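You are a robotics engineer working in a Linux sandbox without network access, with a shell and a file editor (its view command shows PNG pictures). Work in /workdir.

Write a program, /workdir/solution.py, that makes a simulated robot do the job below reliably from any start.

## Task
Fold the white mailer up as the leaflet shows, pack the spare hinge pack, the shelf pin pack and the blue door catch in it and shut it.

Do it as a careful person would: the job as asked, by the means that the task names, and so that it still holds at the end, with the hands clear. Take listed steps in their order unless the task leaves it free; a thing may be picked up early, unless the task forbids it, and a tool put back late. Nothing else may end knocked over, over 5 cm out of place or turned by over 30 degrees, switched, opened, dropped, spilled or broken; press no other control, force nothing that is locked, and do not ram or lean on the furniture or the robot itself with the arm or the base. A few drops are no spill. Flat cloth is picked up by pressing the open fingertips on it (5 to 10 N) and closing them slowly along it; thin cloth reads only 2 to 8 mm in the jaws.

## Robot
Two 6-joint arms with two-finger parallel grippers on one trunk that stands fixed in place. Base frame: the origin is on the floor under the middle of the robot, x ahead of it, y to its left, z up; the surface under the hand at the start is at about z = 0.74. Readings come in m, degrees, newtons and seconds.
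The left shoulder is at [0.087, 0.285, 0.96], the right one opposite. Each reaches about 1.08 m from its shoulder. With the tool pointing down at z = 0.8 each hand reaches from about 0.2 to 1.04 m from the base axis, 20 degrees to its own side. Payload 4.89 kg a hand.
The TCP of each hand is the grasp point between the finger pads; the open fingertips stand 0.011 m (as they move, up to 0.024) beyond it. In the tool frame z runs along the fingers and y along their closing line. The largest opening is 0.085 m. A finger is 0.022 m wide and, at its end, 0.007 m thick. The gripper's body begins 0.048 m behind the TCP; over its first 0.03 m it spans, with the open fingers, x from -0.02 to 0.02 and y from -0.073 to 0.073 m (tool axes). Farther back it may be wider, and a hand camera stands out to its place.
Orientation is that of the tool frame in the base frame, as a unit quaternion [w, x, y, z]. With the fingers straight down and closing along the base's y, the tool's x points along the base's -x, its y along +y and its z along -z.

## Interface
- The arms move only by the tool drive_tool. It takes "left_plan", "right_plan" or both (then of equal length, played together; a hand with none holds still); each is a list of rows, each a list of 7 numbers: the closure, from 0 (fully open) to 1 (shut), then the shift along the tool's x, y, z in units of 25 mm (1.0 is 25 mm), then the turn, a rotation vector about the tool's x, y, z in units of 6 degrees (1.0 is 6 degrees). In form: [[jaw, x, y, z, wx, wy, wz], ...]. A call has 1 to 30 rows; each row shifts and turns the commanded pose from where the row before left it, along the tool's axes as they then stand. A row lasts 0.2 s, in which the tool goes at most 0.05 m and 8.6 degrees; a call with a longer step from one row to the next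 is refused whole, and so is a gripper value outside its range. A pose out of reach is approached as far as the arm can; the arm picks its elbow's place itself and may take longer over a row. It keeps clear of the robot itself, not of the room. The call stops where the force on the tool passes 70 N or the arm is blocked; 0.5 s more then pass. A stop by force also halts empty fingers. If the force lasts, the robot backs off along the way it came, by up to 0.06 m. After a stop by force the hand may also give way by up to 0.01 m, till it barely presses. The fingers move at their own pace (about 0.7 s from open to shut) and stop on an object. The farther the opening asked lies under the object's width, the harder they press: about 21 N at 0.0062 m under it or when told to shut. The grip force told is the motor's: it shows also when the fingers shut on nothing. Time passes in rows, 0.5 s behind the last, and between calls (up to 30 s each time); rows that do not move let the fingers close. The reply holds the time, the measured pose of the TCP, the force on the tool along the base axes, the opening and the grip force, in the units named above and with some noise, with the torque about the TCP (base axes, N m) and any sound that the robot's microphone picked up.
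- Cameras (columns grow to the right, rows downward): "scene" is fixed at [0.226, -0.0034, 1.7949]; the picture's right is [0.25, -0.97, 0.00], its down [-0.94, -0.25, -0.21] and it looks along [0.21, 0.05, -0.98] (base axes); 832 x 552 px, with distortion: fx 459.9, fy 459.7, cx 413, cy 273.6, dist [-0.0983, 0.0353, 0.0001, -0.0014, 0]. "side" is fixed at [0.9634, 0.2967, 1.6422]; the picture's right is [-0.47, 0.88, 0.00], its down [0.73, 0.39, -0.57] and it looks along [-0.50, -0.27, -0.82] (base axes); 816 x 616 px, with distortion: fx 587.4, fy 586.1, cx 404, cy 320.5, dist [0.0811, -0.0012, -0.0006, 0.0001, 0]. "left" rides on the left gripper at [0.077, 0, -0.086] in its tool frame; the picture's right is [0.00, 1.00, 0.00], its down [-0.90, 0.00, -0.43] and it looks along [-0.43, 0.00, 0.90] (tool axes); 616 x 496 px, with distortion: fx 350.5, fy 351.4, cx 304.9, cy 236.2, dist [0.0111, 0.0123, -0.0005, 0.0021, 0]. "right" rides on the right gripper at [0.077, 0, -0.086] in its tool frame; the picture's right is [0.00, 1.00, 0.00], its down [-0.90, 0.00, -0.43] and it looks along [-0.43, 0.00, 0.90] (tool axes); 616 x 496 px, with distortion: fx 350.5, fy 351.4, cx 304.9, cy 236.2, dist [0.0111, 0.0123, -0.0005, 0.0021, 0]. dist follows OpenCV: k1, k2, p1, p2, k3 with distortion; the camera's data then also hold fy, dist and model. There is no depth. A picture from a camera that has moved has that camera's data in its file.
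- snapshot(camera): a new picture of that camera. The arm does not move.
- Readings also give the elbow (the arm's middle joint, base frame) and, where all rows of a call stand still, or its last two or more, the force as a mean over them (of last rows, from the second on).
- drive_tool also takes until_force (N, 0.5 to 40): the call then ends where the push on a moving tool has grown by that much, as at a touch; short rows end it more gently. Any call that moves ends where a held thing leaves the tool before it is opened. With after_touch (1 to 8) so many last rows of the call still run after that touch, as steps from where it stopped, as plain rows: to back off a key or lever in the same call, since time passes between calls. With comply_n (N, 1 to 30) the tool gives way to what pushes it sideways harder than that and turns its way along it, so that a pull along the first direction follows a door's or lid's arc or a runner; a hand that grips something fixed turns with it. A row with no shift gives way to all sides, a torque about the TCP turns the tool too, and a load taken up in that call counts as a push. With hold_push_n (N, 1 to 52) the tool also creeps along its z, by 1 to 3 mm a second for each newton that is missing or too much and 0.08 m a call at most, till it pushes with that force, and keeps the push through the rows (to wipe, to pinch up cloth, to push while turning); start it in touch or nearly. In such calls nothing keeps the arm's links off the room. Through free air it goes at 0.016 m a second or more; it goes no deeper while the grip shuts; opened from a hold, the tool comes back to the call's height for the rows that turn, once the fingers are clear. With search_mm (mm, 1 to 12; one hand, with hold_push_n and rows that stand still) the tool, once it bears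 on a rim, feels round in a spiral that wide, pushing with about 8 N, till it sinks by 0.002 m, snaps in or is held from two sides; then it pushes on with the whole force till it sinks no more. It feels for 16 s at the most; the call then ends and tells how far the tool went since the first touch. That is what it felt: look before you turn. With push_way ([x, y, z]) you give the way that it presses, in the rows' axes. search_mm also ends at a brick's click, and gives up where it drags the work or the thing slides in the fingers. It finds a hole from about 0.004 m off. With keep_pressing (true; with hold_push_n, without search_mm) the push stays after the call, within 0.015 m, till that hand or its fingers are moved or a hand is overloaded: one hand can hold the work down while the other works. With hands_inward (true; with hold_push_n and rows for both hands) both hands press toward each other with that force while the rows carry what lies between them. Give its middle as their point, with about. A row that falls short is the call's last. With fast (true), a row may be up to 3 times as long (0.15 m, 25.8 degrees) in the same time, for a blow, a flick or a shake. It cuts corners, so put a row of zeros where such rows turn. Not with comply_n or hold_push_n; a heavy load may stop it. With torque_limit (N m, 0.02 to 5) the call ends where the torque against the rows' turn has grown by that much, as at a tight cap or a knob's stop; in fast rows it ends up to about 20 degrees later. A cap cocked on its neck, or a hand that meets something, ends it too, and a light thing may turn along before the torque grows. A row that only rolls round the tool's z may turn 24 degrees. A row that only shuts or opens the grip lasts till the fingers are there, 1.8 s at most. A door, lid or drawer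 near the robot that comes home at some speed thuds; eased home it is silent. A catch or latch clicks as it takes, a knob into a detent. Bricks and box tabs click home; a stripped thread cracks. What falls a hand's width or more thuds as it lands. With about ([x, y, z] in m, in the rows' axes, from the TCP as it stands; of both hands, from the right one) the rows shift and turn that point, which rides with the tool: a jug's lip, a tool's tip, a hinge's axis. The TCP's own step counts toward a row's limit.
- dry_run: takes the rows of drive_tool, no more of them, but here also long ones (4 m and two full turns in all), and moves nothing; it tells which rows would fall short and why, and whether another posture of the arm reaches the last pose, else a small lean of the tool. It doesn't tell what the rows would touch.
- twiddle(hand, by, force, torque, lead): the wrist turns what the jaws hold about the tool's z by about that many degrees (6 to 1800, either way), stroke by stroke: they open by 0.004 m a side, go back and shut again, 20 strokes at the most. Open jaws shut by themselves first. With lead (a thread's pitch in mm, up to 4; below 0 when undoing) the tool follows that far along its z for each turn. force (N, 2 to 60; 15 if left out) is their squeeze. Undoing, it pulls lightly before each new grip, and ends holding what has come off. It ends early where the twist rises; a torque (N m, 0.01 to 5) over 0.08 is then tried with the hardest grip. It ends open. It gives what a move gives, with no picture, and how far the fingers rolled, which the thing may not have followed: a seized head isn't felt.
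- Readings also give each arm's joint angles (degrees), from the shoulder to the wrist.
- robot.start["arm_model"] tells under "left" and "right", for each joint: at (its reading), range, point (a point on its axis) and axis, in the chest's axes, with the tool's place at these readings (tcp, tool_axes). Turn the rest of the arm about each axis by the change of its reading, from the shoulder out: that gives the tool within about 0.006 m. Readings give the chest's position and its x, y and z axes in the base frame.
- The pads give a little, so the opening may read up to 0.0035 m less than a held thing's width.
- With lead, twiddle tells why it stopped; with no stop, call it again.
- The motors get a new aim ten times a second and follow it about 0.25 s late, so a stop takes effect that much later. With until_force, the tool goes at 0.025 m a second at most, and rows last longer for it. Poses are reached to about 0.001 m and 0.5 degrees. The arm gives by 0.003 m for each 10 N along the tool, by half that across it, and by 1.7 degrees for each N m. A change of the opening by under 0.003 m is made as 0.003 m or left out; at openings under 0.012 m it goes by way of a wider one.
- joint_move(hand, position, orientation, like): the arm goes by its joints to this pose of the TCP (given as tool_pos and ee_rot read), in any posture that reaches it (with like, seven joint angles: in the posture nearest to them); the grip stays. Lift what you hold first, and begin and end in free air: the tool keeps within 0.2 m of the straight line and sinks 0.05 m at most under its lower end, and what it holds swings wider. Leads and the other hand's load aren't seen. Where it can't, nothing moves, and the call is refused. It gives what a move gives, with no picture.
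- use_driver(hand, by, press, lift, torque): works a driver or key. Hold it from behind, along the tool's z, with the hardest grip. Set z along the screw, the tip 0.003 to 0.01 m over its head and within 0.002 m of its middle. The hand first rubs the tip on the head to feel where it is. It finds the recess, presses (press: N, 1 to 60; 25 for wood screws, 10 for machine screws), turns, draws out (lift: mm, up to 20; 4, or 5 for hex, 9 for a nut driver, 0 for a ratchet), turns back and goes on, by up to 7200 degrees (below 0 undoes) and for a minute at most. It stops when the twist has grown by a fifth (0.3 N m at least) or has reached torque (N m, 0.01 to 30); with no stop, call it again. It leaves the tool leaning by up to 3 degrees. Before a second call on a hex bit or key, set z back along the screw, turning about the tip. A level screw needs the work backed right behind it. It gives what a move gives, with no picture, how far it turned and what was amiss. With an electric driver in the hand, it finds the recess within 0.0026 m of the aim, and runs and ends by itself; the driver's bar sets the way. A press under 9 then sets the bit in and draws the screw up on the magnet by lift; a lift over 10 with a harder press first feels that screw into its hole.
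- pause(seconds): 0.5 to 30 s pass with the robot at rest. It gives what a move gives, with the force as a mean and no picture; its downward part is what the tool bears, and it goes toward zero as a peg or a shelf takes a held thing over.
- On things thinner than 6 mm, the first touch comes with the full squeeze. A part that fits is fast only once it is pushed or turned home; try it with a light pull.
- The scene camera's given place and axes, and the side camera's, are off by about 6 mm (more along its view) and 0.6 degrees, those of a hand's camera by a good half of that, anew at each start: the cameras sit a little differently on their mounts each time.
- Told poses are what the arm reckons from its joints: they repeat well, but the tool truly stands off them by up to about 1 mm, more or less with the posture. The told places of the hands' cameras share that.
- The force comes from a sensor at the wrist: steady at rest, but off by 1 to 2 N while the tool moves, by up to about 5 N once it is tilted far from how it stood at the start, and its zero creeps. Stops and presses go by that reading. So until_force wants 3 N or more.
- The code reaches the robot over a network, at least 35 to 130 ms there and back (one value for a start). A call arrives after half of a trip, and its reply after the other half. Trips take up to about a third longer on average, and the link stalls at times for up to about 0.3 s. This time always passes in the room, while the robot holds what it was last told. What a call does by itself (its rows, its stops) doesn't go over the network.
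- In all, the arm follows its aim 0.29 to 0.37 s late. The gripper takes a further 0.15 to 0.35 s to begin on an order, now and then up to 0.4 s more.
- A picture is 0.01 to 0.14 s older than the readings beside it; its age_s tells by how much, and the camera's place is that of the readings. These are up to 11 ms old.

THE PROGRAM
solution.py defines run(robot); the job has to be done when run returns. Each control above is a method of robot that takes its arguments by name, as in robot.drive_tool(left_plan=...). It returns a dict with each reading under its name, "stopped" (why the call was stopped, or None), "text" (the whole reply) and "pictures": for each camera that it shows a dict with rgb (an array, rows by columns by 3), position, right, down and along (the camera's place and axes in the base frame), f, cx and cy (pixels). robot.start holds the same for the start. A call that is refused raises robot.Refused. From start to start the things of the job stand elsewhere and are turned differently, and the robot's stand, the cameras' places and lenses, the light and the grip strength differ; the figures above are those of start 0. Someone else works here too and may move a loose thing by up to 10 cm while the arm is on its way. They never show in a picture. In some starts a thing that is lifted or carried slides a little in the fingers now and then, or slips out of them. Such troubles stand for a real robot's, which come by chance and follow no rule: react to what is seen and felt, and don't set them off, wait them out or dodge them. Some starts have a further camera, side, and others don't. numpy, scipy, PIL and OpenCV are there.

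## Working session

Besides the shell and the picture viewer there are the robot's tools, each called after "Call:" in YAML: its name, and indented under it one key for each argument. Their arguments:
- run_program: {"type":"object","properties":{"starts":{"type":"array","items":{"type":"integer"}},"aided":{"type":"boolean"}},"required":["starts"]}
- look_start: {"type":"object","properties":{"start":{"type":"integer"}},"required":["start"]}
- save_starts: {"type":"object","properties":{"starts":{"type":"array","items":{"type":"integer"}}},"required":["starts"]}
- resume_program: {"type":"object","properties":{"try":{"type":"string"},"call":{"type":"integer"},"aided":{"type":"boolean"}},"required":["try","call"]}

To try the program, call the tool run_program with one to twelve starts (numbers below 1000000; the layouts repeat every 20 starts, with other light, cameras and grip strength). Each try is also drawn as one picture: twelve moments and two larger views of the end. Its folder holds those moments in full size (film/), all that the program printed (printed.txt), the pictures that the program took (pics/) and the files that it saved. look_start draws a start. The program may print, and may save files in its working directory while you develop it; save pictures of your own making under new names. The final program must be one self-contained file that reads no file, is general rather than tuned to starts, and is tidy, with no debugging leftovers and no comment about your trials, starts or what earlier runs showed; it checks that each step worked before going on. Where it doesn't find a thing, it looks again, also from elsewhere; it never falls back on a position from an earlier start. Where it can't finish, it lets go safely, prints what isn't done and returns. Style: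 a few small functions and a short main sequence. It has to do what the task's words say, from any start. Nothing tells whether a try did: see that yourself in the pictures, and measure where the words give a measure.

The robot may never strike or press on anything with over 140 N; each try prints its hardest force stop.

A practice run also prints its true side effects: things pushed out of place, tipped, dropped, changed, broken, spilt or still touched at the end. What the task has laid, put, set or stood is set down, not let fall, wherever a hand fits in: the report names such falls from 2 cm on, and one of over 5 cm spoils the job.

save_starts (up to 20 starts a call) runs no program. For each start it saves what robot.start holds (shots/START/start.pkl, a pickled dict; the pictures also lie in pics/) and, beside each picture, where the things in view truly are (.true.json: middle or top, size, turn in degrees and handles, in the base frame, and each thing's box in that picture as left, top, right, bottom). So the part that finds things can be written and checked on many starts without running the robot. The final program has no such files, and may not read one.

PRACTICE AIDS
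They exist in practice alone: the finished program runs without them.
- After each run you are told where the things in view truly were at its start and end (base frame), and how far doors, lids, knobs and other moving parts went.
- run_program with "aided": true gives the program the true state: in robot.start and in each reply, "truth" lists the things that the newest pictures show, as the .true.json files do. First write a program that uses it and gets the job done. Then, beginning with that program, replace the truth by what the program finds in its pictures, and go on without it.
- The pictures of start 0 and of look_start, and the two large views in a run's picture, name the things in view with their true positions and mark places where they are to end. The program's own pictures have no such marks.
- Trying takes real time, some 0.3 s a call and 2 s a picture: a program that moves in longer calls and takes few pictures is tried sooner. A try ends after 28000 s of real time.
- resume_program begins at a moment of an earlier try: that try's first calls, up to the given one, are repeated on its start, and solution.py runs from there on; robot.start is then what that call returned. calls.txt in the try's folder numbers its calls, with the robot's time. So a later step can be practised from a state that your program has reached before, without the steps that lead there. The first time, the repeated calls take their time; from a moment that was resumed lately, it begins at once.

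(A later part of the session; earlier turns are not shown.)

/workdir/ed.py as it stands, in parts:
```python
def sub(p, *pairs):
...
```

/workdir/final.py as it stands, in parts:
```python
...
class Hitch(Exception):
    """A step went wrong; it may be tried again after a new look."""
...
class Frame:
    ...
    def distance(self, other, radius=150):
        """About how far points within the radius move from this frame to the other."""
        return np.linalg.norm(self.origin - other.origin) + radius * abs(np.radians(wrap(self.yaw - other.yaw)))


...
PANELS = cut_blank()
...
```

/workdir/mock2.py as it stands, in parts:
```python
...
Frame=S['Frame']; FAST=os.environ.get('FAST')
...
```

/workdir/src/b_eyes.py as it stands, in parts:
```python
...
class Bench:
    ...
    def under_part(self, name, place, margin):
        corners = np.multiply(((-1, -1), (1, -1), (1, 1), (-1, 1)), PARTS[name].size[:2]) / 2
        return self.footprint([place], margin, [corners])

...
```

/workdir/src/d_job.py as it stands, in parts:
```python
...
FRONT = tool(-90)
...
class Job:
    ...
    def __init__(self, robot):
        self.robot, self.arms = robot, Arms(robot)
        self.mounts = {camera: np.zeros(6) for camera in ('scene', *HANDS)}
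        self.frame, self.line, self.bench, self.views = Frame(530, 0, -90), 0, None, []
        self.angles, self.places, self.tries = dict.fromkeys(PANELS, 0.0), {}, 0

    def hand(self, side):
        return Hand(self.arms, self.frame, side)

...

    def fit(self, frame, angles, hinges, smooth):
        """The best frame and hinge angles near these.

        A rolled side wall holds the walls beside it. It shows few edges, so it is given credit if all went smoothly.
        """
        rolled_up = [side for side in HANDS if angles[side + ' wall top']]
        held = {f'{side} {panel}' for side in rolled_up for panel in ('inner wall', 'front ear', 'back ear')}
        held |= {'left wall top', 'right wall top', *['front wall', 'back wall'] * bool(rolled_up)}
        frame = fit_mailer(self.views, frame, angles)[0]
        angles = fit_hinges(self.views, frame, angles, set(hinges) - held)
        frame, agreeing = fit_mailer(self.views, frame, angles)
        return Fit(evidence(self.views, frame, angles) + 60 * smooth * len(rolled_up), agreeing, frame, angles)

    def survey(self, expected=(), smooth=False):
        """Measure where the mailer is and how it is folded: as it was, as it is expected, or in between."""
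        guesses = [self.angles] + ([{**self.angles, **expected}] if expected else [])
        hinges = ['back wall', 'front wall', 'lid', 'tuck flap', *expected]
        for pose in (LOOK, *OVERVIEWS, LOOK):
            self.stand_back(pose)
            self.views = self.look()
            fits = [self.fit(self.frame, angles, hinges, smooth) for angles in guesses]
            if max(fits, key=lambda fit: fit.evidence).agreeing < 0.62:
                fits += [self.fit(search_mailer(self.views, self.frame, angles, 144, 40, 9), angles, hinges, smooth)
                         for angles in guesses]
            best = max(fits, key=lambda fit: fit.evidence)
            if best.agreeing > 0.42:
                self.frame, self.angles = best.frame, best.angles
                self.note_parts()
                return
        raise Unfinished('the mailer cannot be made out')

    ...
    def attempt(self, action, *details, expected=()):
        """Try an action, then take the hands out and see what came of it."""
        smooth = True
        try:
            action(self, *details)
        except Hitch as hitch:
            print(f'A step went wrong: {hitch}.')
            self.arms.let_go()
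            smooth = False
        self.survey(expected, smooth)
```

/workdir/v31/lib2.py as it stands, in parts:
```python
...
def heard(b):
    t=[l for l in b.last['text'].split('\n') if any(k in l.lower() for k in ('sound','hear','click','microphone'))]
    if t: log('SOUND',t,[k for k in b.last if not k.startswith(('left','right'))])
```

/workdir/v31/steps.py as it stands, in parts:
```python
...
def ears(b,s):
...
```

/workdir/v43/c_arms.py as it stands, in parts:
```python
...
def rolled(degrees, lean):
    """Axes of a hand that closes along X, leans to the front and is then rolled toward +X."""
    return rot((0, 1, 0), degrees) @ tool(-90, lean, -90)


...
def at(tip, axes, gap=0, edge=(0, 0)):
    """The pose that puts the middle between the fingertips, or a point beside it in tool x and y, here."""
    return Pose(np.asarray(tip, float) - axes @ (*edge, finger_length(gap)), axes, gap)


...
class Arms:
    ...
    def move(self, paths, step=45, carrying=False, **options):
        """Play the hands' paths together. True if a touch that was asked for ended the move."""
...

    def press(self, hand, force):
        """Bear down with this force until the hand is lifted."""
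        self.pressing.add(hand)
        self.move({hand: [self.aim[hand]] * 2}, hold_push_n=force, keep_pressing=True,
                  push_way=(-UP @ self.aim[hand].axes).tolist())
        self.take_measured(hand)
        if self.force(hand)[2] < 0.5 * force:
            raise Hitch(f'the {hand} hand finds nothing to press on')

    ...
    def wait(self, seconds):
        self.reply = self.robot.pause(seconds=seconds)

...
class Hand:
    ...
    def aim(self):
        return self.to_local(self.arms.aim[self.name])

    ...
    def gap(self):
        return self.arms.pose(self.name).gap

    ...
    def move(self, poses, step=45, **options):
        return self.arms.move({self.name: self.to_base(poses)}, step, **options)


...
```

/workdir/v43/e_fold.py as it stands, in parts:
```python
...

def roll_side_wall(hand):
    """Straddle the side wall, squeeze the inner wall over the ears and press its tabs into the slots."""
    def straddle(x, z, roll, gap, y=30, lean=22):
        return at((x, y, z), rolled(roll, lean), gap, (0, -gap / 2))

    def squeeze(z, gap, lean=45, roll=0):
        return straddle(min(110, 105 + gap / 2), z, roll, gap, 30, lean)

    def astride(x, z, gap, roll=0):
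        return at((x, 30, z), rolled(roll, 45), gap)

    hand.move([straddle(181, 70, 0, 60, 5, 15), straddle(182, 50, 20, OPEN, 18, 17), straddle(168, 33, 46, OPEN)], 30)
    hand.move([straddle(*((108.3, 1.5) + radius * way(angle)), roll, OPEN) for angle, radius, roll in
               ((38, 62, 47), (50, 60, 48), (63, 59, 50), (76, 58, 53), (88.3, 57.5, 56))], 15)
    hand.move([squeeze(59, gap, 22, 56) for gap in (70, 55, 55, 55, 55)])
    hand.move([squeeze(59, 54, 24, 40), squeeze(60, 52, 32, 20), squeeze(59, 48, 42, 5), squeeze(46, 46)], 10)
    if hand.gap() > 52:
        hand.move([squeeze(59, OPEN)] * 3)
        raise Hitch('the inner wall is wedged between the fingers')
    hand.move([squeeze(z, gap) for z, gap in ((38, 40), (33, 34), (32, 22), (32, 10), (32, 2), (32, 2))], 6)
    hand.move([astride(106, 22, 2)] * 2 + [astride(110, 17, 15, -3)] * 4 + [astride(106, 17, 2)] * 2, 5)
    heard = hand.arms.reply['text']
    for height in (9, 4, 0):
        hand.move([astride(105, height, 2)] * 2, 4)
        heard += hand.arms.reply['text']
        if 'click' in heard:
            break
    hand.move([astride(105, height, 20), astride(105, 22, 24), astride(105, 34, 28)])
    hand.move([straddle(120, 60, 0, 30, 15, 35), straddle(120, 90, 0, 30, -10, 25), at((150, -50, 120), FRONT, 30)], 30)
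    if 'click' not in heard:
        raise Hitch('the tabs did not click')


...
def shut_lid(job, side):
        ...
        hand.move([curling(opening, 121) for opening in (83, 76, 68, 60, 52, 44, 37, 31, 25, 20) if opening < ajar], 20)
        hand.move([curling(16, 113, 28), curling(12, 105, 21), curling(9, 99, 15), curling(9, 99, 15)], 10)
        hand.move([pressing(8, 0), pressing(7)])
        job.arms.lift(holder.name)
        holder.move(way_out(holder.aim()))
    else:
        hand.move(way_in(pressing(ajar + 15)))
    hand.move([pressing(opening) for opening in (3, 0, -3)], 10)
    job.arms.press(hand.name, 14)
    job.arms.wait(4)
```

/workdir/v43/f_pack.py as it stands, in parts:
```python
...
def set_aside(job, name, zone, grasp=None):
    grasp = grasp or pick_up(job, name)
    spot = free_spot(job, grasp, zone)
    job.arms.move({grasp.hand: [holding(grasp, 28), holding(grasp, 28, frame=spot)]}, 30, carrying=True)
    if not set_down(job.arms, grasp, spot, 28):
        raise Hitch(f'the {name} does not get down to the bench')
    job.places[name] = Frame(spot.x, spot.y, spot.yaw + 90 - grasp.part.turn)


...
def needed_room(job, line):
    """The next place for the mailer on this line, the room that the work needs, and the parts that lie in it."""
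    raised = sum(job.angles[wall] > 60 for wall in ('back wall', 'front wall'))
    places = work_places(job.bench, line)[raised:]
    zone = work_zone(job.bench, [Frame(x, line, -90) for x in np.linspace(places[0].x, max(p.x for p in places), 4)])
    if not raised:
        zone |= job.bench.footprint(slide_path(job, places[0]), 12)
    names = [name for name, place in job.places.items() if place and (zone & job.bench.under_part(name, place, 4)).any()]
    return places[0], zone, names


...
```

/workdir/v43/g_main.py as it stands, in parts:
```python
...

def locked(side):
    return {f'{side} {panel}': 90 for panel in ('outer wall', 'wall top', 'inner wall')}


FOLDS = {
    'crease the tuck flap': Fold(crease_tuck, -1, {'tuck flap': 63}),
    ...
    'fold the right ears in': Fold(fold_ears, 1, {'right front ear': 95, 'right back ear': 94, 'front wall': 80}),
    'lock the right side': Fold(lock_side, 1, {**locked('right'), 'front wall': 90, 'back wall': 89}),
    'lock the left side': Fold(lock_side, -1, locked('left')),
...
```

```bash
cd /workdir; cut -c1-200 runs/038_start1003/printed.txt | head -20; ls runs/038_start1003; grep -n "click" runs/038_start1003/log.txt | cut -c1-220 | head; cat build; cat lv; sed -n 1,60p t15.py
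```

```text
hitch: the tabs did not click
The mailer is folded, packed and shut.
calls.txt
film
film.png
log.txt
looks.pkl
pics
printed.txt
solution.py
state106.pkl
state125.pkl
state144.pkl
state163.pkl
state194.pkl
state224.pkl
state23.pkl
state245.pkl
state260.pkl
state275.pkl
state291.pkl
state307.pkl
state323.pkl
state341.pkl
state36.pkl
state47.pkl
state58.pkl
state75.pkl
state8.pkl
state95.pkl
138:[186] 399s roll_side_wall<lock_side rF1,-5,44 w10 Rwt=85 Riw=95  ['heard: click, click']
168:PRINT hitch: the tabs did not click
184:[237] 516s roll_side_wall<lock_side lF-9,-5,51 w10 Lwt=84 Liw=96  ['heard: click, click']
#!/bin/bash
# build            -> final solution.py ; build "DEV={...}" [extra.py] -> with the dev tail
cd /workdir
cat src/[a-z]_*.py > final.py
if [ -z "$1" ]; then cp final.py solution.py; else { cat final.py; echo; echo "$1"; cat devtail.py; [ -n "$2" ] && cat "$2"; } > solution.py; fi
python3 -m py_compile solution.py && wc -l solution.py
#!/bin/bash
# lv RUN [from_call] [to_call]: compact dev log
grep -v "fit confirm\|^\[[0-9]*\] [0-9]*s [a-z_<]* *[lr]\? *r\?\( w8[0-9]\)\?$" /workdir/runs/$1/log.txt | sed 's/<[a-z_]*//; s/ the force on the tool / /; s/stopped in //' | awk -v a=${2:-0} -v b=${3:-99999} '{ if (match($0,/^\[[0-9]+\]/)) n=substr($0,2,RLENGTH-2)+0; if (n>=a && n<=b) print }' | cut -c1-${W:-135}
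from rp import *
import pickle
def calls(run): return [l.split() for l in open(f'runs/{run}/calls.txt')]
A0={**dict.fromkeys(PANELS,0.0),'tuck flap':48,'back wall':85,'front wall':85,**both('front ear',95),**both('back ear',94)}
RUNS=['043_start3007','042_start2018','042_start2019','042_start2000','042_start2009','043_start3014','043_start3003','042_start2014']
for run in RUNS[int(sys.argv[1])::2]:
    job=job_for(run); P=pics(run); F=None
    # lock surveys: those after the long stretches between pictures
    gaps=[(t,t[0][0]-max(n for n,c,f in P if n<t[0][0])) for t in job.T]
    idx=[k for k,(t,g) in enumerate(gaps) if g>=19 and k>4]
    lo=next(k for k in idx if gaps[k][1]>=24); A=dict(A0); side='right'
    for t,g in gaps[lo:]:
        job.views=job.V(t)
        if F is None: F=search_mailer(job.views,Frame(540,20,-90),{**A,**locked('right')},72,6,6)
        hinges=['back wall','front wall','lid','tuck flap',*locked(side)]
        L={**A,**locked(side),'front wall':90,'back wall':89}
        fits=[job.fit(F,a,hinges,False) for a in (A,{**A,side+' outer wall':50,side+' inner wall':85},L)]
        print(run[9:],t[0][0],g,side,' | '.join('%.0f %d/%d'%(f.evidence-fits[2].evidence,f.angles[side+' outer wall'],f.angles[side+' inner wall']) for f in fits),flush=True)
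        if g>=(24 if not A.get('retry') else 12) and not (fits[1].evidence>fits[2].evidence+30):
            if side=='left': break
            A=L; side='left'; F=fits[2].frame; A.pop('retry',0)
        else: A['retry']=1
```

```bash
cd /workdir; W=220 ./lv 038_start1003 200 242
```

```text
[200] 427s pry lF-26,1,1 rF10,-9,40
[201] 429s pry lF-8,-0,10 rF9,-8,40 Lwt=7 Liw=58 M(3,0,-1,t0)
[202] 430s sweep l Lwt=-0 Liw=26
[203] 434s sweep l Low=4 Lwt=11 Liw=132
[205] 441s raise_side_wall l w60 Low=1 Lwt=1 Liw=75
[206] 444s pinch l w3 Liw=86
[207] 447s raise_side_wall lF-2,0,-6 w3 Low=86 Lwt=-2 Liw=21
[208] 449s raise_side_wall l w50 Low=42 Liw=56
[210] 454s roll_side_wall lF-4,-3,1 Low=90
[211] 458s roll_side_wall l w56 Low=86 Liw=125
[212] 462s roll_side_wall lF25,1,15 w54 Lfe=89 Lbe=89 Liw=129 M(-6,1,1,t0)
[213] 465s roll_side_wall lF29,4,39 w53 Liw=135
[214] 466s roll_side_wall lF26,5,56 w53 Lwt=-9 Liw=140
[215] 468s roll_side_wall lF25,-3,55 w53 Lwt=-15 Liw=146
[216] 469s roll_side_wall lF22,-5,60 w53 Low=89 Lwt=-19 Liw=149
[217] 472s roll_side_wall l w29 Lwt=19 Liw=137
[218] 475s roll_side_wall l w31 Lwt=3 Liw=86
PRINT hitch: the tabs did not click
[219] 476s stand_back l w31
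[221] 484s stand_back l r Low=50
== survey @224 frame 522 23 -89.3 err 1.1 0.1 -0.07 Lfe:98/89 Lwt:90/3 0.64/383 0.62/443
[225] 490s hold r M(-1,0,0,t0)
[227] 492s hold rF1,-2,12
[228] 493s press rF4,-7,35
[229] 497s lock_side l w59
[230] 501s roll_side_wall l Liw=89
[231] 502s roll_side_wall lF-11,0,-2 Low=90 Liw=86
[232] 506s roll_side_wall lF-3,-2,0 w46 Lfe=97 Lbe=97 Lwt=9 Liw=116 STOP row 12 (left hand): the held thing left the tool; the commanded
[233] 507s roll_side_wall lF-5,-2,5 w47
[234] 510s roll_side_wall lF-5,-0,7 w12 Lfe=90 Lbe=90 Lwt=46 Liw=128
[235] 513s roll_side_wall lF-5,-5,21 w10 Lwt=69 Liw=111
[236] 515s roll_side_wall lF-9,-6,42 w10
[237] 516s roll_side_wall lF-9,-5,51 w10 Lwt=84 Liw=96  ['heard: click, click']
[238] 520s roll_side_wall l w28 Lwt=92 Liw=87
[239] 522s roll_side_wall l w31
[240] 523s stand_back l w31
== survey @245 frame 522 23 -89.4 err 0.1 -0.4 0.09 Lfe:98/90 0.88/615 0.75/624
```

```bash
cd /workdir; grep -ho "heard: [a-z, ]*" runs/03[1-9]*/log.txt | sort | uniq -c; python3 - <<'E'
from ed import sub
sub('src/d_job.py',
("self.angles, self.places, self.tries = dict.fromkeys(PANELS, 0.0), {}, 0",
 "self.angles, self.places, self.parked, self.tries = dict.fromkeys(PANELS, 0.0), {}, {}, 0"),
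("def fit(self, frame, angles, hinges, smooth):","def fit(self, frame, angles, hinges):"),
("A rolled side wall holds the walls beside it. It shows few edges, so it is given credit if all went smoothly.",
 "A rolled side wall holds the walls beside it. It looks much like a half raised one, so it has to show clearly."),
("+ 60 * smooth * len(rolled_up)","- 60 * len(rolled_up)"),
("def survey(self, expected=(), smooth=False):","def survey(self, expected=()):"),
("self.fit(self.frame, angles, hinges, smooth)","self.fit(self.frame, angles, hinges)"),
("144, 40, 9), angles, hinges, smooth)","144, 40, 9), angles, hinges)"),
("        smooth = True\n",""),
("            smooth = False\n        self.survey(expected, smooth)","        self.survey(expected)"),
)
sub('src/e_fold.py',
('''def roll_side_wall(hand):
    """Straddle the side wall, squeeze the inner wall over the ears and press its tabs into the slots."""
    def straddle(x, z, roll, gap, y=30, lean=22):
        return at((x, y, z), rolled(roll, lean), gap, (0, -gap / 2))

    def squeeze(z, gap, lean=45, roll=0):
        return straddle(min(110, 105 + gap / 2), z, roll, gap, 30, lean)

    def astride(x, z, gap, roll=0):
        return at((x, 30, z), rolled(roll, 45), gap)

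''','''def straddle(x, z, roll, gap, y=30, lean=22):
    """The hand open across the side wall, with its outer fingertip here."""
    return at((x, y, z), rolled(roll, lean), gap, (0, -gap / 2))


def roll_side_wall(hand):
    """Push the side wall upright and squeeze the inner wall over the ears."""
    def squeeze(z, gap, lean=45, roll=0):
        return straddle(min(110, 105 + gap / 2), z, roll, gap, 30, lean)

'''),
('''    hand.move([squeeze(59, gap, 22, 56) for gap in (70, 55, 55, 55, 55)])
    hand.move([squeeze(59, 54, 24, 40), squeeze(60, 52, 32, 20), squeeze(59, 48, 42, 5), squeeze(46, 46)], 10)
    if hand.gap() > 52:
''','''    hand.move([squeeze(59, gap, 22, 56) for gap in (70, 55, 40, 40, 40, 40)])
    hand.move([squeeze(59, 40, 24, 40), squeeze(60, 40, 32, 20), squeeze(59, 40, 42, 5), squeeze(46, 40)], 10)
    if hand.gap() > 47:
'''),
('''    hand.move([squeeze(z, gap) for z, gap in ((38, 40), (33, 34), (32, 22), (32, 10), (32, 2), (32, 2))], 6)
''','''    hand.move([squeeze(z, gap) for z, gap in ((39, 36), (34, 30), (32, 22), (32, 10), (32, 2), (32, 2))], 6)


def seat_tabs(hand):
    """Press the rolled wall down until its tabs go into the slots; tells whether they clicked."""
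    def astride(x, z, gap, roll=0):
        return at((x, 30, z), rolled(roll, 45), gap)

'''),
('''        if 'click' in heard:
            break
''','''        if heard.count('click') > 1:
            break
'''),
('''    hand.move([straddle(120, 60, 0, 30, 15, 35), straddle(120, 90, 0, 30, -10, 25), at((150, -50, 120), FRONT, 30)], 30)
    if 'click' not in heard:
        raise Hitch('the tabs did not click')
''','''    return 'click' in heard


def locked(side):
    return {f'{side} {panel}': 90 for panel in ('outer wall', 'wall top', 'inner wall')}
'''),
('''    roll_side_wall(hand)


def fold_wing''','''    job.angles.update({f'{hand.name} outer wall': 50, f'{hand.name} inner wall': 85})
    roll_side_wall(hand)
    if seat_tabs(hand):
        job.angles.update(locked(hand.name))
    hand.move([straddle(120, 60, 0, 30, 15, 35), straddle(120, 90, 0, 30, -10, 25), at((150, -50, 120), FRONT, 30)], 30)


def fold_wing'''),
('''    job.arms.press(hand.name, 14)
    job.arms.wait(4)''','''    job.arms.press(hand.name, 14, rows=22)'''),
)
sub('src/g_main.py',
('''def locked(side):
    return {f'{side} {panel}': 90 for panel in ('outer wall', 'wall top', 'inner wall')}


''',''))
sub('src/c_arms.py',
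("def press(self, hand, force):","def press(self, hand, force, rows=2):"),
("[self.aim[hand]] * 2}, hold_push_n","[self.aim[hand]] * rows}, hold_push_n"))
sub('src/f_pack.py',
("    job.places[name] = Frame(spot.x, spot.y, spot.yaw + 90 - grasp.part.turn)",
 "    job.places[name] = job.parked[name] = Frame(spot.x, spot.y, spot.yaw + 90 - grasp.part.turn)"),
('''    """The next place for the mailer on this line, the room that the work needs, and the parts that lie in it."""
''','''    """The next place for the mailer on this line, the room that the work needs, and the parts to move out of it."""
    def in_the_way(name, place):
        parked = name in job.parked and place.distance(job.parked[name], 0) < 35
        return not parked and (zone & job.bench.under_part(name, place, 4)).any()

'''),
('''    names = [name for name, place in job.places.items() if place and (zone & job.bench.under_part(name, place, 4)).any()]
    return places[0], zone, names''','''    return places[0], zone, [name for name, place in job.places.items() if place and in_the_way(name, place)]'''))
E
./build; sed -n '/^def straddle/,/^def fold_wing/p' src/e_fold.py; cat mock2.py | head -70; grep -n "smooth\|fit(" devtail.py rp.py mock2.py
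```

```text
     50 heard: click, click
1311 solution.py
def straddle(x, z, roll, gap, y=30, lean=22):
    """The hand open across the side wall, with its outer fingertip here."""
    return at((x, y, z), rolled(roll, lean), gap, (0, -gap / 2))


def roll_side_wall(hand):
    """Push the side wall upright and squeeze the inner wall over the ears."""
    def squeeze(z, gap, lean=45, roll=0):
        return straddle(min(110, 105 + gap / 2), z, roll, gap, 30, lean)

    hand.move([straddle(181, 70, 0, 60, 5, 15), straddle(182, 50, 20, OPEN, 18, 17), straddle(168, 33, 46, OPEN)], 30)
    hand.move([straddle(*((108.3, 1.5) + radius * way(angle)), roll, OPEN) for angle, radius, roll in
               ((38, 62, 47), (50, 60, 48), (63, 59, 50), (76, 58, 53), (88.3, 57.5, 56))], 15)
    hand.move([squeeze(59, gap, 22, 56) for gap in (70, 55, 40, 40, 40, 40)])
    hand.move([squeeze(59, 40, 24, 40), squeeze(60, 40, 32, 20), squeeze(59, 40, 42, 5), squeeze(46, 40)], 10)
    if hand.gap() > 47:
        hand.move([squeeze(59, OPEN)] * 3)
        raise Hitch('the inner wall is wedged between the fingers')
    hand.move([squeeze(z, gap) for z, gap in ((39, 36), (34, 30), (32, 22), (32, 10), (32, 2), (32, 2))], 6)


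def seat_tabs(hand):
    """Press the rolled wall down until its tabs go into the slots; tells whether they clicked."""
    def astride(x, z, gap, roll=0):
        return at((x, 30, z), rolled(roll, 45), gap)

    hand.move([astride(106, 22, 2)] * 2 + [astride(110, 17, 15, -3)] * 4 + [astride(106, 17, 2)] * 2, 5)
    heard = hand.arms.reply['text']
    for height in (9, 4, 0):
        hand.move([astride(105, height, 2)] * 2, 4)
        heard += hand.arms.reply['text']
        if heard.count('click') > 1:
            break
    hand.move([astride(105, height, 20), astride(105, 22, 24), astride(105, 34, 28)])
    return 'click' in heard


def locked(side):
    return {f'{side} {panel}': 90 for panel in ('outer wall', 'wall top', 'inner wall')}


def lock_side(job, side):
    hand = job.hand(side)
    job.hold(-side, (28, 4), IN_BASE, 34)
    if job.angles[f'{SIDE[-side]} wall top'] < 60:
        square_walls(hand)
    if job.angles[f'{SIDE[side]} outer wall'] < 20:
        raise_side_wall(job, hand)
    else:
        hand.move(way_in(at((190, 5, 110), rolled(0, 15), 60)))
    job.angles.update({f'{hand.name} outer wall': 50, f'{hand.name} inner wall': 85})
    roll_side_wall(hand)
    if seat_tabs(hand):
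        job.angles.update(locked(hand.name))
    hand.move([straddle(120, 60, 0, 30, 15, 35), straddle(120, 90, 0, 30, -10, 25), at((150, -50, 120), FRONT, 30)], 30)


def fold_wing(job, side):
"""kinematic mock for the final-form program: python3 mock2.py START [x y back]"""
import sys,os,copy,traceback
sys.path.insert(0,'/workdir'); os.environ['MOCK']='1'
import numpy as np, dev, geo, lib, mock
from mock import Mock,Rot
from scipy.spatial import cKDTree
S={'__file__':'/workdir/final.py'}
exec(compile(open('/workdir/final.py').read(),'/workdir/final.py','exec'),S)
Frame=S['Frame']; FAST=os.environ.get('FAST')
XE=[283,273,436,314,422,395,229,324,368,344,371,371,385,337,320,269,229,232,297,371]
PLAY={'crease_tuck':'tuck','raise_back_wall':'tuck lid B Lbe Rbe Lwing Rwing','raise_front_wall':'F Lfe Rfe','fold_ears':'#be #fe','square_walls':'F #wing','lock_side':'#iw #wt #ow','fold_wing':'#wing','shut_lid':'lid tuck Lwing Rwing Lwt Low Liw Lfe'}
class Truthy(np.ndarray):
    def __bool__(s): return True
class M2(Mock):
    def stack(s): return [f for f in traceback.extract_stack() if f.filename.endswith('final.py')]
    def reply(s,**k):
        r=Mock.reply(s,**k); names=[f.name for f in s.stack()]
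        for h in s.kin:
            if 'press' in names: r[h+'_contact_force']=[0,0,40]; r[h+'_tool_pos']=list(s.P[h][0])
            elif 'pry' in names and getattr(s,'pry',0): r[h+'_contact_force']=list(60*s.pry); r[h+'_tool_pos']=list(s.P[h][0]+0.006*s.pry)
            else: r[h+'_contact_force']=[0,0,0]; r[h+'_tool_pos']=list(s.P[h][0])
            if 'pinch' in names: r[h+'_gripper_width']=0.003
            r[h+'_grasp_force']=0
        if 'roll_side_wall' in names: r['text']='click' if s.calls%3==0 else ''
        return r
    def bad(s,h,q,e):
        rng=s.kin[h].rng; return e>1e-3 or (q<rng[:,0]+3).any() or (q>rng[:,1]-3).any() or q[2]>156 or abs(np.sin(np.radians(q[4])))<0.2
    Refused=KeyError
    def dry_run(s,**k):
        s.dry=getattr(s,'dry',0)+1
        for key,plan in k.items():
            h=key[:-5]; p,R=s.P[h]; q=s.q[h].copy()
            for r in np.array(plan):
                for t in range(8):
                    p=p+R@(Rot.from_rotvec(np.radians(r[4:]*6*t/8)).as_matrix().T@r[1:4])*0.025/8; R=R@Rot.from_rotvec(np.radians(r[4:]*6/8)).as_matrix(); q,e=s.kin[h].ik(p,R,q)
                    if s.bad(h,q,e): return {'text':'would fall short'}
        return {'text':'every row is in reach'}
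    def drive_tool(s,left_plan=None,right_plan=None,**kw):
        s.calls+=1; s.moving=[h for h,p in (('left',left_plan),('right',right_plan)) if p]; N=len(left_plan or right_plan); assert 1<=N<=30
        if left_plan and right_plan: assert len(left_plan)==len(right_plan)
        worst={}; said=[]; st=s.stack(); where='<'.join(f'{f.name}:{f.lineno}' for f in st[::-1] if f.name not in('move','run'))[:60]
        for i in range(N):
            for h,plan in (('left',left_plan),('right',right_plan)):
                if not plan: continue
                r=np.array(plan[i]); p,R=s.P[h]
                assert 0<=r[0]<=1 and np.linalg.norm(r[1:4])*0.025<=0.05 and np.linalg.norm(r[4:])*6<=8.6,r
                d=R@r[1:4]*[1,1,0]
                if np.linalg.norm(d)>0.05: s.dir[h]=d/np.linalg.norm(d)
                s.P[h]=(p+R@r[1:4]*0.025,R@Rot.from_rotvec(np.radians(r[4:]*6)).as_matrix()); s.w[h]=0.085*(1-r[0])
                q,e=s.kin[h].ik(*s.P[h],s.q[h]); jump=np.abs(q-s.q[h]).max(); s.q[h]=q
                if (s.bad(h,q,e) or jump>35) and h not in said: said.append(h); print('REACH',where,'row',i,h,q.round(0),round(e,4),round(jump))
            if FAST!='2':
                for key,d,what in s.gaps2([f.name for f in st]):
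                    if d<worst.get(key,(1e9,))[0]: worst[key]=(d,i,what)
        s.t+=0.2*N+0.7
        bad=[f"{k}={v[0]:.0f}@{v[1]}{v[2]}" for k,v in worst.items() if v[0]<{'hands':6,'table':4,'arms':0,'leaflet':12,'card':3}[k.split()[0]]]
        if bad: print('NEAR',where,'|',', '.join(bad).replace('card ','').replace('left ','l.').replace('right ','r.'))
        return s.reply()
    def gaps2(s,names):
        import lib2
        job=s.job; N=lib2.NOM; N['b']=None
        if not FAST and 'slide_mailer' not in names or (not FAST and not s.sliding()):
            N['b']=type('B',(),{'M':lib.Frame(job.frame.x/1e3,job.frame.y/1e3,job.frame.yaw)}); N['ang']={lib.SHORT[k]:v for k,v in job.angles.items() if k in lib.SHORT}
            key=next((n for n in names[::-1] if n in PLAY),None); N['play']=PLAY[key].replace('#','R' if s.side>0 else 'L').split() if key and 'hold' not in names else []
        out=s.gaps()
        for h in s.moving:
            Q=np.vstack(list(geo.hand_points(*s.P[h],s.w[h]).values()))*1e3; L=s.links(h)*1e3
            for P,r in ((Q,0),(L,50)):
                z=P[:,2]-740; d=np.maximum((job.bench.back+0.36*np.minimum(z,265)-P[:,0])*0.94,z-265) if job.bench else [99]
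                out.append(('leaflet '+h,np.min(d)-r,''))
devtail.py:74:    r = _fit(*a, **k); w = _where()[11:]
devtail.py:78:def _new_fit(job, *a):
devtail.py:79:    r = _jfit(job, *a); _D.setdefault('fits', []).append(f'{r.agreeing:.2f}/{r.evidence:.0f}'); return r
mock2.py:84:    def survey(job,expected=(),smooth=0):
```

```bash
cd /workdir; python3 - <<'E'
from ed import sub
sub('src/e_fold.py',
("""    return {f'{side} {panel}': 90 for panel in ('outer wall', 'wall top', 'inner wall')}
""","""    return {f'{side} outer wall': 90, f'{side} wall top': 90, f'{side} inner wall': 90, 'front wall': 90, 'back wall': 89}
"""))
sub('src/g_main.py',("{**locked('right'), 'front wall': 90, 'back wall': 89}","locked('right')"))
sub('mock2.py',("if 'roll_side_wall' in names: r['text']='click' if s.calls%3==0 else ''","if 'seat_tabs' in names: r['text']='click, click' if s.calls%3==0 else ''"))
E
./build; export OMP_NUM_THREADS=1; (timeout 550 python3 mock2.py 7 > /tmp/m7.txt 2>&1 &) ; FAST=1 timeout 550 python3 mock2.py 2 2>&1 | cut -c1-200 | tail -20; sleep 45; cut -c1-200 /tmp/m7.txt | tail -40
```

```text
1311 solution.py
pick spare 579 252 -33 lean 10; aside to 777 296; slide 585 -131 -62 > 501 20 -90 [[-209, 0], [209, 0]]; slide 501 20 -90 > 626 20 -90 [[-209, 0], [209, 0]]; NEAR pry:774<raise_front_wall:853<attempt:
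slide 626 20 -90 > 570 20 -90 [[-209, 0], [209, 0]]; pick spare 777 296 -90 lean 10; pick shelf 644 -480 -146 lean 10; pick blue  813 -276 -173 lean 10; The mailer is folded, packed and shut.
start 2 calls 220 time 526
pick blue  572 -105 -26 lean 10; aside to 671 -203; slide 510 160 -122 > 450 30 -90 [[-209, 0], [209, 0]]; slide 450 30 -90 > 520 30 -90 [[-209, 0], [209, 0]]; NEAR pry:774<raise_front_wall:853<attemp
NEAR overfold:802<fold_ears:876<attempt:728<make_fold:1281 | l.link-F=2@11
NEAR overfold:802<fold_ears:876<attempt:728<make_fold:1281 | r.link-F=2@11
NEAR roll_side_wall:927<lock_side:960<attempt:728<make_fold:1281 | r.pad-Rbe=-1@6, r.link-Rfe=-0@6
NEAR seat_tabs:935<lock_side:961<attempt:728<make_fold:1281 | r.pad-Rfe=3@5, r.link-Rfe=-1@4, r.pad-Rbe=-1@5, r.link-Rbe=-0@2, r.palm-Rfe=0@9
NEAR seat_tabs:938<lock_side:961<attempt:728<make_fold:1281 | r.pad-Rfe=2@2, r.link-Rfe=-1@1, r.palm-Rfe=-1@1, r.pad-Rbe=-1@0, r.link-Rbe=-1@0
NEAR seat_tabs:942<lock_side:961<attempt:728<make_fold:1281 | r.palm-Rfe=-1@0
NEAR roll_side_wall:927<lock_side:960<attempt:728<make_fold:1281 | l.pad-Lbe=-1@5, l.link-Lfe=-1@6, l.pad-Lfe=1@6
NEAR seat_tabs:935<lock_side:961<attempt:728<make_fold:1281 | l.pad-Lfe=-1@4, l.link-Lfe=-1@9, l.pad-Lbe=-1@2, l.link-Lbe=-1@9, l.palm-Lfe=2@9
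NEAR seat_tabs:938<lock_side:961<attempt:728<make_fold:1281 | l.pad-Lfe=-1@2, l.link-Lfe=-1@2, l.palm-Lfe=-1@0, l.pad-Lbe=-1@0, l.link-Lbe=-1@2
NEAR seat_tabs:938<lock_side:961<attempt:728<make_fold:1281 | l.pad-Lfe=-1@0, l.link-Lfe=-1@0, l.palm-Lfe=-1@0, l.pad-Lbe=-1@0, l.link-Lbe=-1@1
NEAR seat_tabs:942<lock_side:961<attempt:728<make_fold:1281 | l.palm-Lfe=-0@0
NEAR overfold:802<fold_wing:975<attempt:728<make_fold:1281 | l.pad-lid=2@17
NEAR overfold:802<fold_wing:975<attempt:728<make_fold:1281 | r.pad-lid=2@17
pick spare 462 442 -107 lean 10; pick shelf 514 -295 -10 lean 10; pick blue  671 -203 -90 lean 10; NEAR hold:722<shut_lid:996<attempt:728<make_fold:1281 | l.pad-Low=-1@3, l.pad-Lwt=-1@3, l.pad-Liw=-1@
NEAR press:546<hold:723<shut_lid:996<attempt:728<make_fold:1281 | l.pad-Lfe=0@0, l.pad-Low=-1@0, l.pad-Lwt=-1@0, l.pad-Liw=-1@0
NEAR lift:556<stand_back:653<attempt:732<make_fold:1281 | r.arm-tuck=-6@0
NEAR stand_back:654<attempt:732<make_fold:1281 | r.link-tuck=-1@2, r.link-Rwing=0@3
The mailer is folded, packed and shut.
start 7 calls 216 time 498
```

```bash
cd /workdir; mkdir -p v44; cp src/* v44/; ./build
```

```text
1311 solution.py
```

Call:
run_program:
  starts: [4007,4002,4014,4009,4003,4018,4019,4000,4001,4006,4012,4016]

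```text
start 4007: the program ran to its end; ended at 646 s after 352 calls; force stops 0; side effects: none; picture: runs/044_start4007/film.png
truly, at the start (base frame, m): white mailer middle [0.508, 0.157, 0.741], turned -121.0 degrees; spare hinge pack middle [0.462, 0.442, 0.75], turned 163.0 degrees; white mailer inside top [0.511, 0.155, 0.743], turned -121.0 degrees; shelf pin pack middle [0.514, -0.296, 0.749], turned 80.0 degrees; blue door catch middle [0.572, -0.105, 0.748], turned -26.0 degrees; white mailer right lid wing middle [0.612, -0.048, 0.741], turned to 0.0 degrees (shut 90.0, open 0.0); white mailer left inner wall middle [0.617, 0.335, 0.741], turned to 0.0 degrees (shut 90.0, open 0.0); white mailer right back ear middle [0.52, -0.009, 0.741], turned to 0.0 degrees (shut 90.0, open 0.0); white mailer left wall top middle [0.599, 0.306, 0.741], turned to 0.0 degrees (shut 90.0, open 0.0); white mailer left outer wall middle [0.581, 0.276, 0.741], turned to 0.0 degrees (shut 90.0, open 0.0); white mailer left back ear middle [0.661, 0.222, 0.741], turned to 0.0 degrees (shut 90.0, open 0.0); white mailer right inner wall middle [0.399, -0.022, 0.741], turned to 0.0 degrees (shut 90.0, open 0.0); white mailer right wall top middle [0.417, 0.008, 0.741], turned to 0.0 degrees (shut 90.0, open 0.0); white mailer right outer wall middle [0.435, 0.038, 0.741], turned to 0.0 degrees (shut 90.0, open 0.0); white mailer left front ear middle [0.496, 0.322, 0.741], turned to -0.0 degrees (shut 90.0, open 0.0); white mailer lid middle [0.674, 0.055, 0.741], turned to 0.0 degrees (shut 90.0, open 0.0)
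truly, at the end (base frame, m): white mailer middle [0.511, 0.031, 0.741], turned -90.0 degrees; spare hinge pack middle [0.516, 0.066, 0.753], turned 179.0 degrees; white mailer inside top [0.515, 0.031, 0.743], turned -90.0 degrees; shelf pin pack middle [0.531, -0.008, 0.752], turned -1.0 degrees; blue door catch middle [0.481, -0.004, 0.751], turned -91.0 degrees; white mailer left wall top middle [0.512, 0.136, 0.805], turned to 90.4 degrees (shut 90.0, open 0.0); white mailer right wall top middle [0.511, -0.075, 0.805], turned to 88.6 degrees (shut 90.0, open 0.0); white mailer left lid wing middle [0.512, 0.126, 0.779], turned to 94.4 degrees (shut 90.0, open 0.0); white mailer left outer wall middle [0.512, 0.139, 0.773], turned to 89.6 degrees (shut 90.0, open 0.0); white mailer right lid wing middle [0.51, -0.065, 0.779], turned to 94.3 degrees (shut 90.0, open 0.0); white mailer right outer wall middle [0.511, -0.078, 0.773], turned to 89.6 degrees (shut 90.0, open 0.0); white mailer left back ear middle [0.548, 0.136, 0.771], turned to 89.6 degrees (shut 90.0, open 0.0); white mailer left inner wall middle [0.512, 0.132, 0.773], turned to 89.0 degrees (shut 90.0, open 0.0); white mailer right back ear middle [0.547, -0.075, 0.771], turned to 89.6 degrees (shut 90.0, open 0.0); white mailer right inner wall middle [0.511, -0.071, 0.774], turned to 90.7 degrees (shut 90.0, open 0.0); white mailer left front ear middle [0.475, 0.136, 0.772], turned to 89.6 degrees (shut 90.0, open 0.0)
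truly, parts that move: white mailer right lid wing turns from 90 (shut) to 0 (open) degrees: 0 at the start, 0 to 168.4 on the way, 94.3 at the end; white mailer left inner wall turns from 90 (shut) to 0 (open) degrees: 0 at the start, 0 to 132.8 on the way, 89 at the end; white mailer right back ear turns from 90 (shut) to 0 (open) degrees: 0 at the start, -51.1 to 162.1 on the way, 89.6 at the end; white mailer left wall top turns from 90 (shut) to 0 (open) degrees: 0 at the start, -2.2 to 90.4 on the way, 90.4 at the end; white mailer left outer wall turns from 90 (shut) to 0 (open) degrees: 0 at the start, 0 to 90.5 on the way, 89.6 at the end; white mailer left back ear turns from 90 (shut) to 0 (open) degrees: 0 at the start, -51.1 to 163.3 on the way, 89.6 at the end; white mailer right inner wall turns from 90 (shut) to 0 (open) degrees: 0 at the start, 0 to 131.8 on the way, 90.7 at the end; white mailer right wall top turns from 90 (shut) to 0 (open) degrees: 0 at the start, -21.9 to 88.9 on the way, 88.6 at the end
A step went wrong: stopped in row 7 (right hand): the held thing left the tool; the commanded pose is now the measured one.
A step went wrong: stopped in row 6 (right hand): the held thing left the tool; the commanded pose is now the measured one.
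The mailer is folded, packed and shut.

start 4002: the program ran to its end; ended at 652 s after 332 calls; force stops 0; side effects: none; picture: runs/044_start4002/film.png
truly, at the start (base frame, m): white mailer middle [0.585, -0.133, 0.741], turned -62.0 degrees; spare hinge pack middle [0.579, 0.252, 0.75], turned -123.0 degrees; white mailer inside top [0.588, -0.131, 0.743], turned -62.0 degrees; shelf pin pack middle [0.644, -0.48, 0.749], turned 124.0 degrees; blue door catch middle [0.813, -0.276, 0.748], turned -173.0 degrees; white mailer right front ear middle [0.563, -0.297, 0.741], turned to -0.0 degrees (shut 90.0, open 0.0); white mailer left back ear middle [0.606, 0.032, 0.741], turned to 0.0 degrees (shut 90.0, open 0.0); white mailer left inner wall middle [0.485, 0.051, 0.741], turned to 0.0 degrees (shut 90.0, open 0.0); white mailer left wall top middle [0.502, 0.021, 0.741], turned to 0.0 degrees (shut 90.0, open 0.0); white mailer left outer wall middle [0.518, -0.01, 0.741], turned to 0.0 degrees (shut 90.0, open 0.0); white mailer left lid wing middle [0.7, 0.066, 0.741], turned to 0.0 degrees (shut 90.0, open 0.0); white mailer right outer wall middle [0.651, -0.256, 0.741], turned to 0.0 degrees (shut 90.0, open 0.0); white mailer front wall middle [0.499, -0.179, 0.741], turned to 0.0 degrees (shut 90.0, open 0.0); white mailer right wall top middle [0.668, -0.287, 0.741], turned to 0.0 degrees (shut 90.0, open 0.0); white mailer right inner wall middle [0.684, -0.317, 0.741], turned to 0.0 degrees (shut 90.0, open 0.0); white mailer left front ear middle [0.435, -0.06, 0.741], turned to -0.0 degrees (shut 90.0, open 0.0)
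truly, at the end (base frame, m): white mailer middle [0.575, 0.02, 0.741], turned -90.0 degrees; spare hinge pack middle [0.579, 0.055, 0.753], turned -180.0 degrees; white mailer inside top [0.579, 0.02, 0.743], turned -90.0 degrees; shelf pin pack middle [0.596, -0.018, 0.752], turned -180.0 degrees; blue door catch middle [0.546, -0.013, 0.751], turned -90.0 degrees; white mailer left wall top middle [0.575, 0.126, 0.805], turned to 87.4 degrees (shut 90.0, open 0.0); white mailer right wall top middle [0.575, -0.085, 0.804], turned to 91.1 degrees (shut 90.0, open 0.0); white mailer right lid wing middle [0.575, -0.075, 0.779], turned to 94.0 degrees (shut 90.0, open 0.0); white mailer left lid wing middle [0.574, 0.116, 0.779], turned to 93.4 degrees (shut 90.0, open 0.0); white mailer right outer wall middle [0.575, -0.088, 0.773], turned to 89.6 degrees (shut 90.0, open 0.0); white mailer left outer wall middle [0.575, 0.129, 0.773], turned to 89.6 degrees (shut 90.0, open 0.0); white mailer right back ear middle [0.611, -0.085, 0.771], turned to 89.6 degrees (shut 90.0, open 0.0); white mailer left back ear middle [0.611, 0.126, 0.771], turned to 89.6 degrees (shut 90.0, open 0.0); white mailer left inner wall middle [0.575, 0.122, 0.774], turned to 92.0 degrees (shut 90.0, open 0.0); white mailer right inner wall middle [0.575, -0.081, 0.773], turned to 88.2 degrees (shut 90.0, open 0.0); white mailer right front ear middle [0.538, -0.085, 0.772], turned to 89.6 degrees (shut 90.0, open 0.0)
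truly, parts that move: white mailer right front ear turns from 90 (shut) to 0 (open) degrees: -0 at the start, -57 to 168.9 on the way, 89.6 at the end; white mailer left back ear turns from 90 (shut) to 0 (open) degrees: 0 at the start, -49.6 to 163.7 on the way, 89.6 at the end; white mailer left inner wall turns from 90 (shut) to 0 (open) degrees: 0 at the start, 0 to 131.7 on the way, 92 at the end; white mailer left wall top turns from 90 (shut) to 0 (open) degrees: 0 at the start, -2.3 to 87.4 on the way, 87.4 at the end; white mailer left outer wall turns from 90 (shut) to 0 (open) degrees: 0 at the start, 0 to 90.5 on the way, 89.6 at the end; white mailer left lid wing turns from 90 (shut) to 0 (open) degrees: 0 at the start, 0 to 166.4 on the way, 93.4 at the end; white mailer right outer wall turns from 90 (shut) to 0 (open) degrees: 0 at the start, -0.3 to 90.5 on the way, 89.6 at the end; white mailer front wall turns from 90 (shut) to 0 (open) degrees: 0 at the start, 0 to 154.5 on the way, 89.2 at the end
The mailer is folded, packed and shut.

start 4014: the program ran to its end; ended at 608 s after 312 calls; force stops 0; side effects: none; picture: runs/044_start4014/film.png
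truly, at the start (base frame, m): white mailer middle [0.484, -0.082, 0.741], turned -55.0 degrees; spare hinge pack middle [0.742, 0.199, 0.75], turned -158.0 degrees; white mailer inside top [0.487, -0.08, 0.743], turned -55.0 degrees; shelf pin pack middle [0.48, -0.384, 0.749], turned 0.0 degrees; blue door catch middle [0.638, -0.452, 0.748], turned 40.0 degrees; white mailer left lid wing middle [0.575, 0.129, 0.741], turned to 0.0 degrees (shut 90.0, open 0.0); white mailer left back ear middle [0.486, 0.084, 0.741], turned to 0.0 degrees (shut 90.0, open 0.0); white mailer lid middle [0.643, 0.029, 0.741], turned to 0.0 degrees (shut 90.0, open 0.0); white mailer back wall middle [0.564, -0.026, 0.741], turned to 0.0 degrees (shut 90.0, open 0.0); white mailer right inner wall middle [0.603, -0.253, 0.741], turned to 0.0 degrees (shut 90.0, open 0.0); white mailer right front ear middle [0.481, -0.248, 0.741], turned to -0.0 degrees (shut 90.0, open 0.0); white mailer left outer wall middle [0.403, 0.033, 0.742], turned to -0.0 degrees (shut 90.0, open 0.0); white mailer right wall top middle [0.584, -0.225, 0.741], turned to 0.0 degrees (shut 90.0, open 0.0); white mailer left wall top middle [0.383, 0.061, 0.742], turned to 0.0 degrees (shut 90.0, open 0.0); white mailer tuck flap middle [0.719, 0.083, 0.741], turned to -0.0 degrees (shut 90.0, open 0.0); white mailer left inner wall middle [0.364, 0.09, 0.742], turned to 0.0 degrees (shut 90.0, open 0.0)
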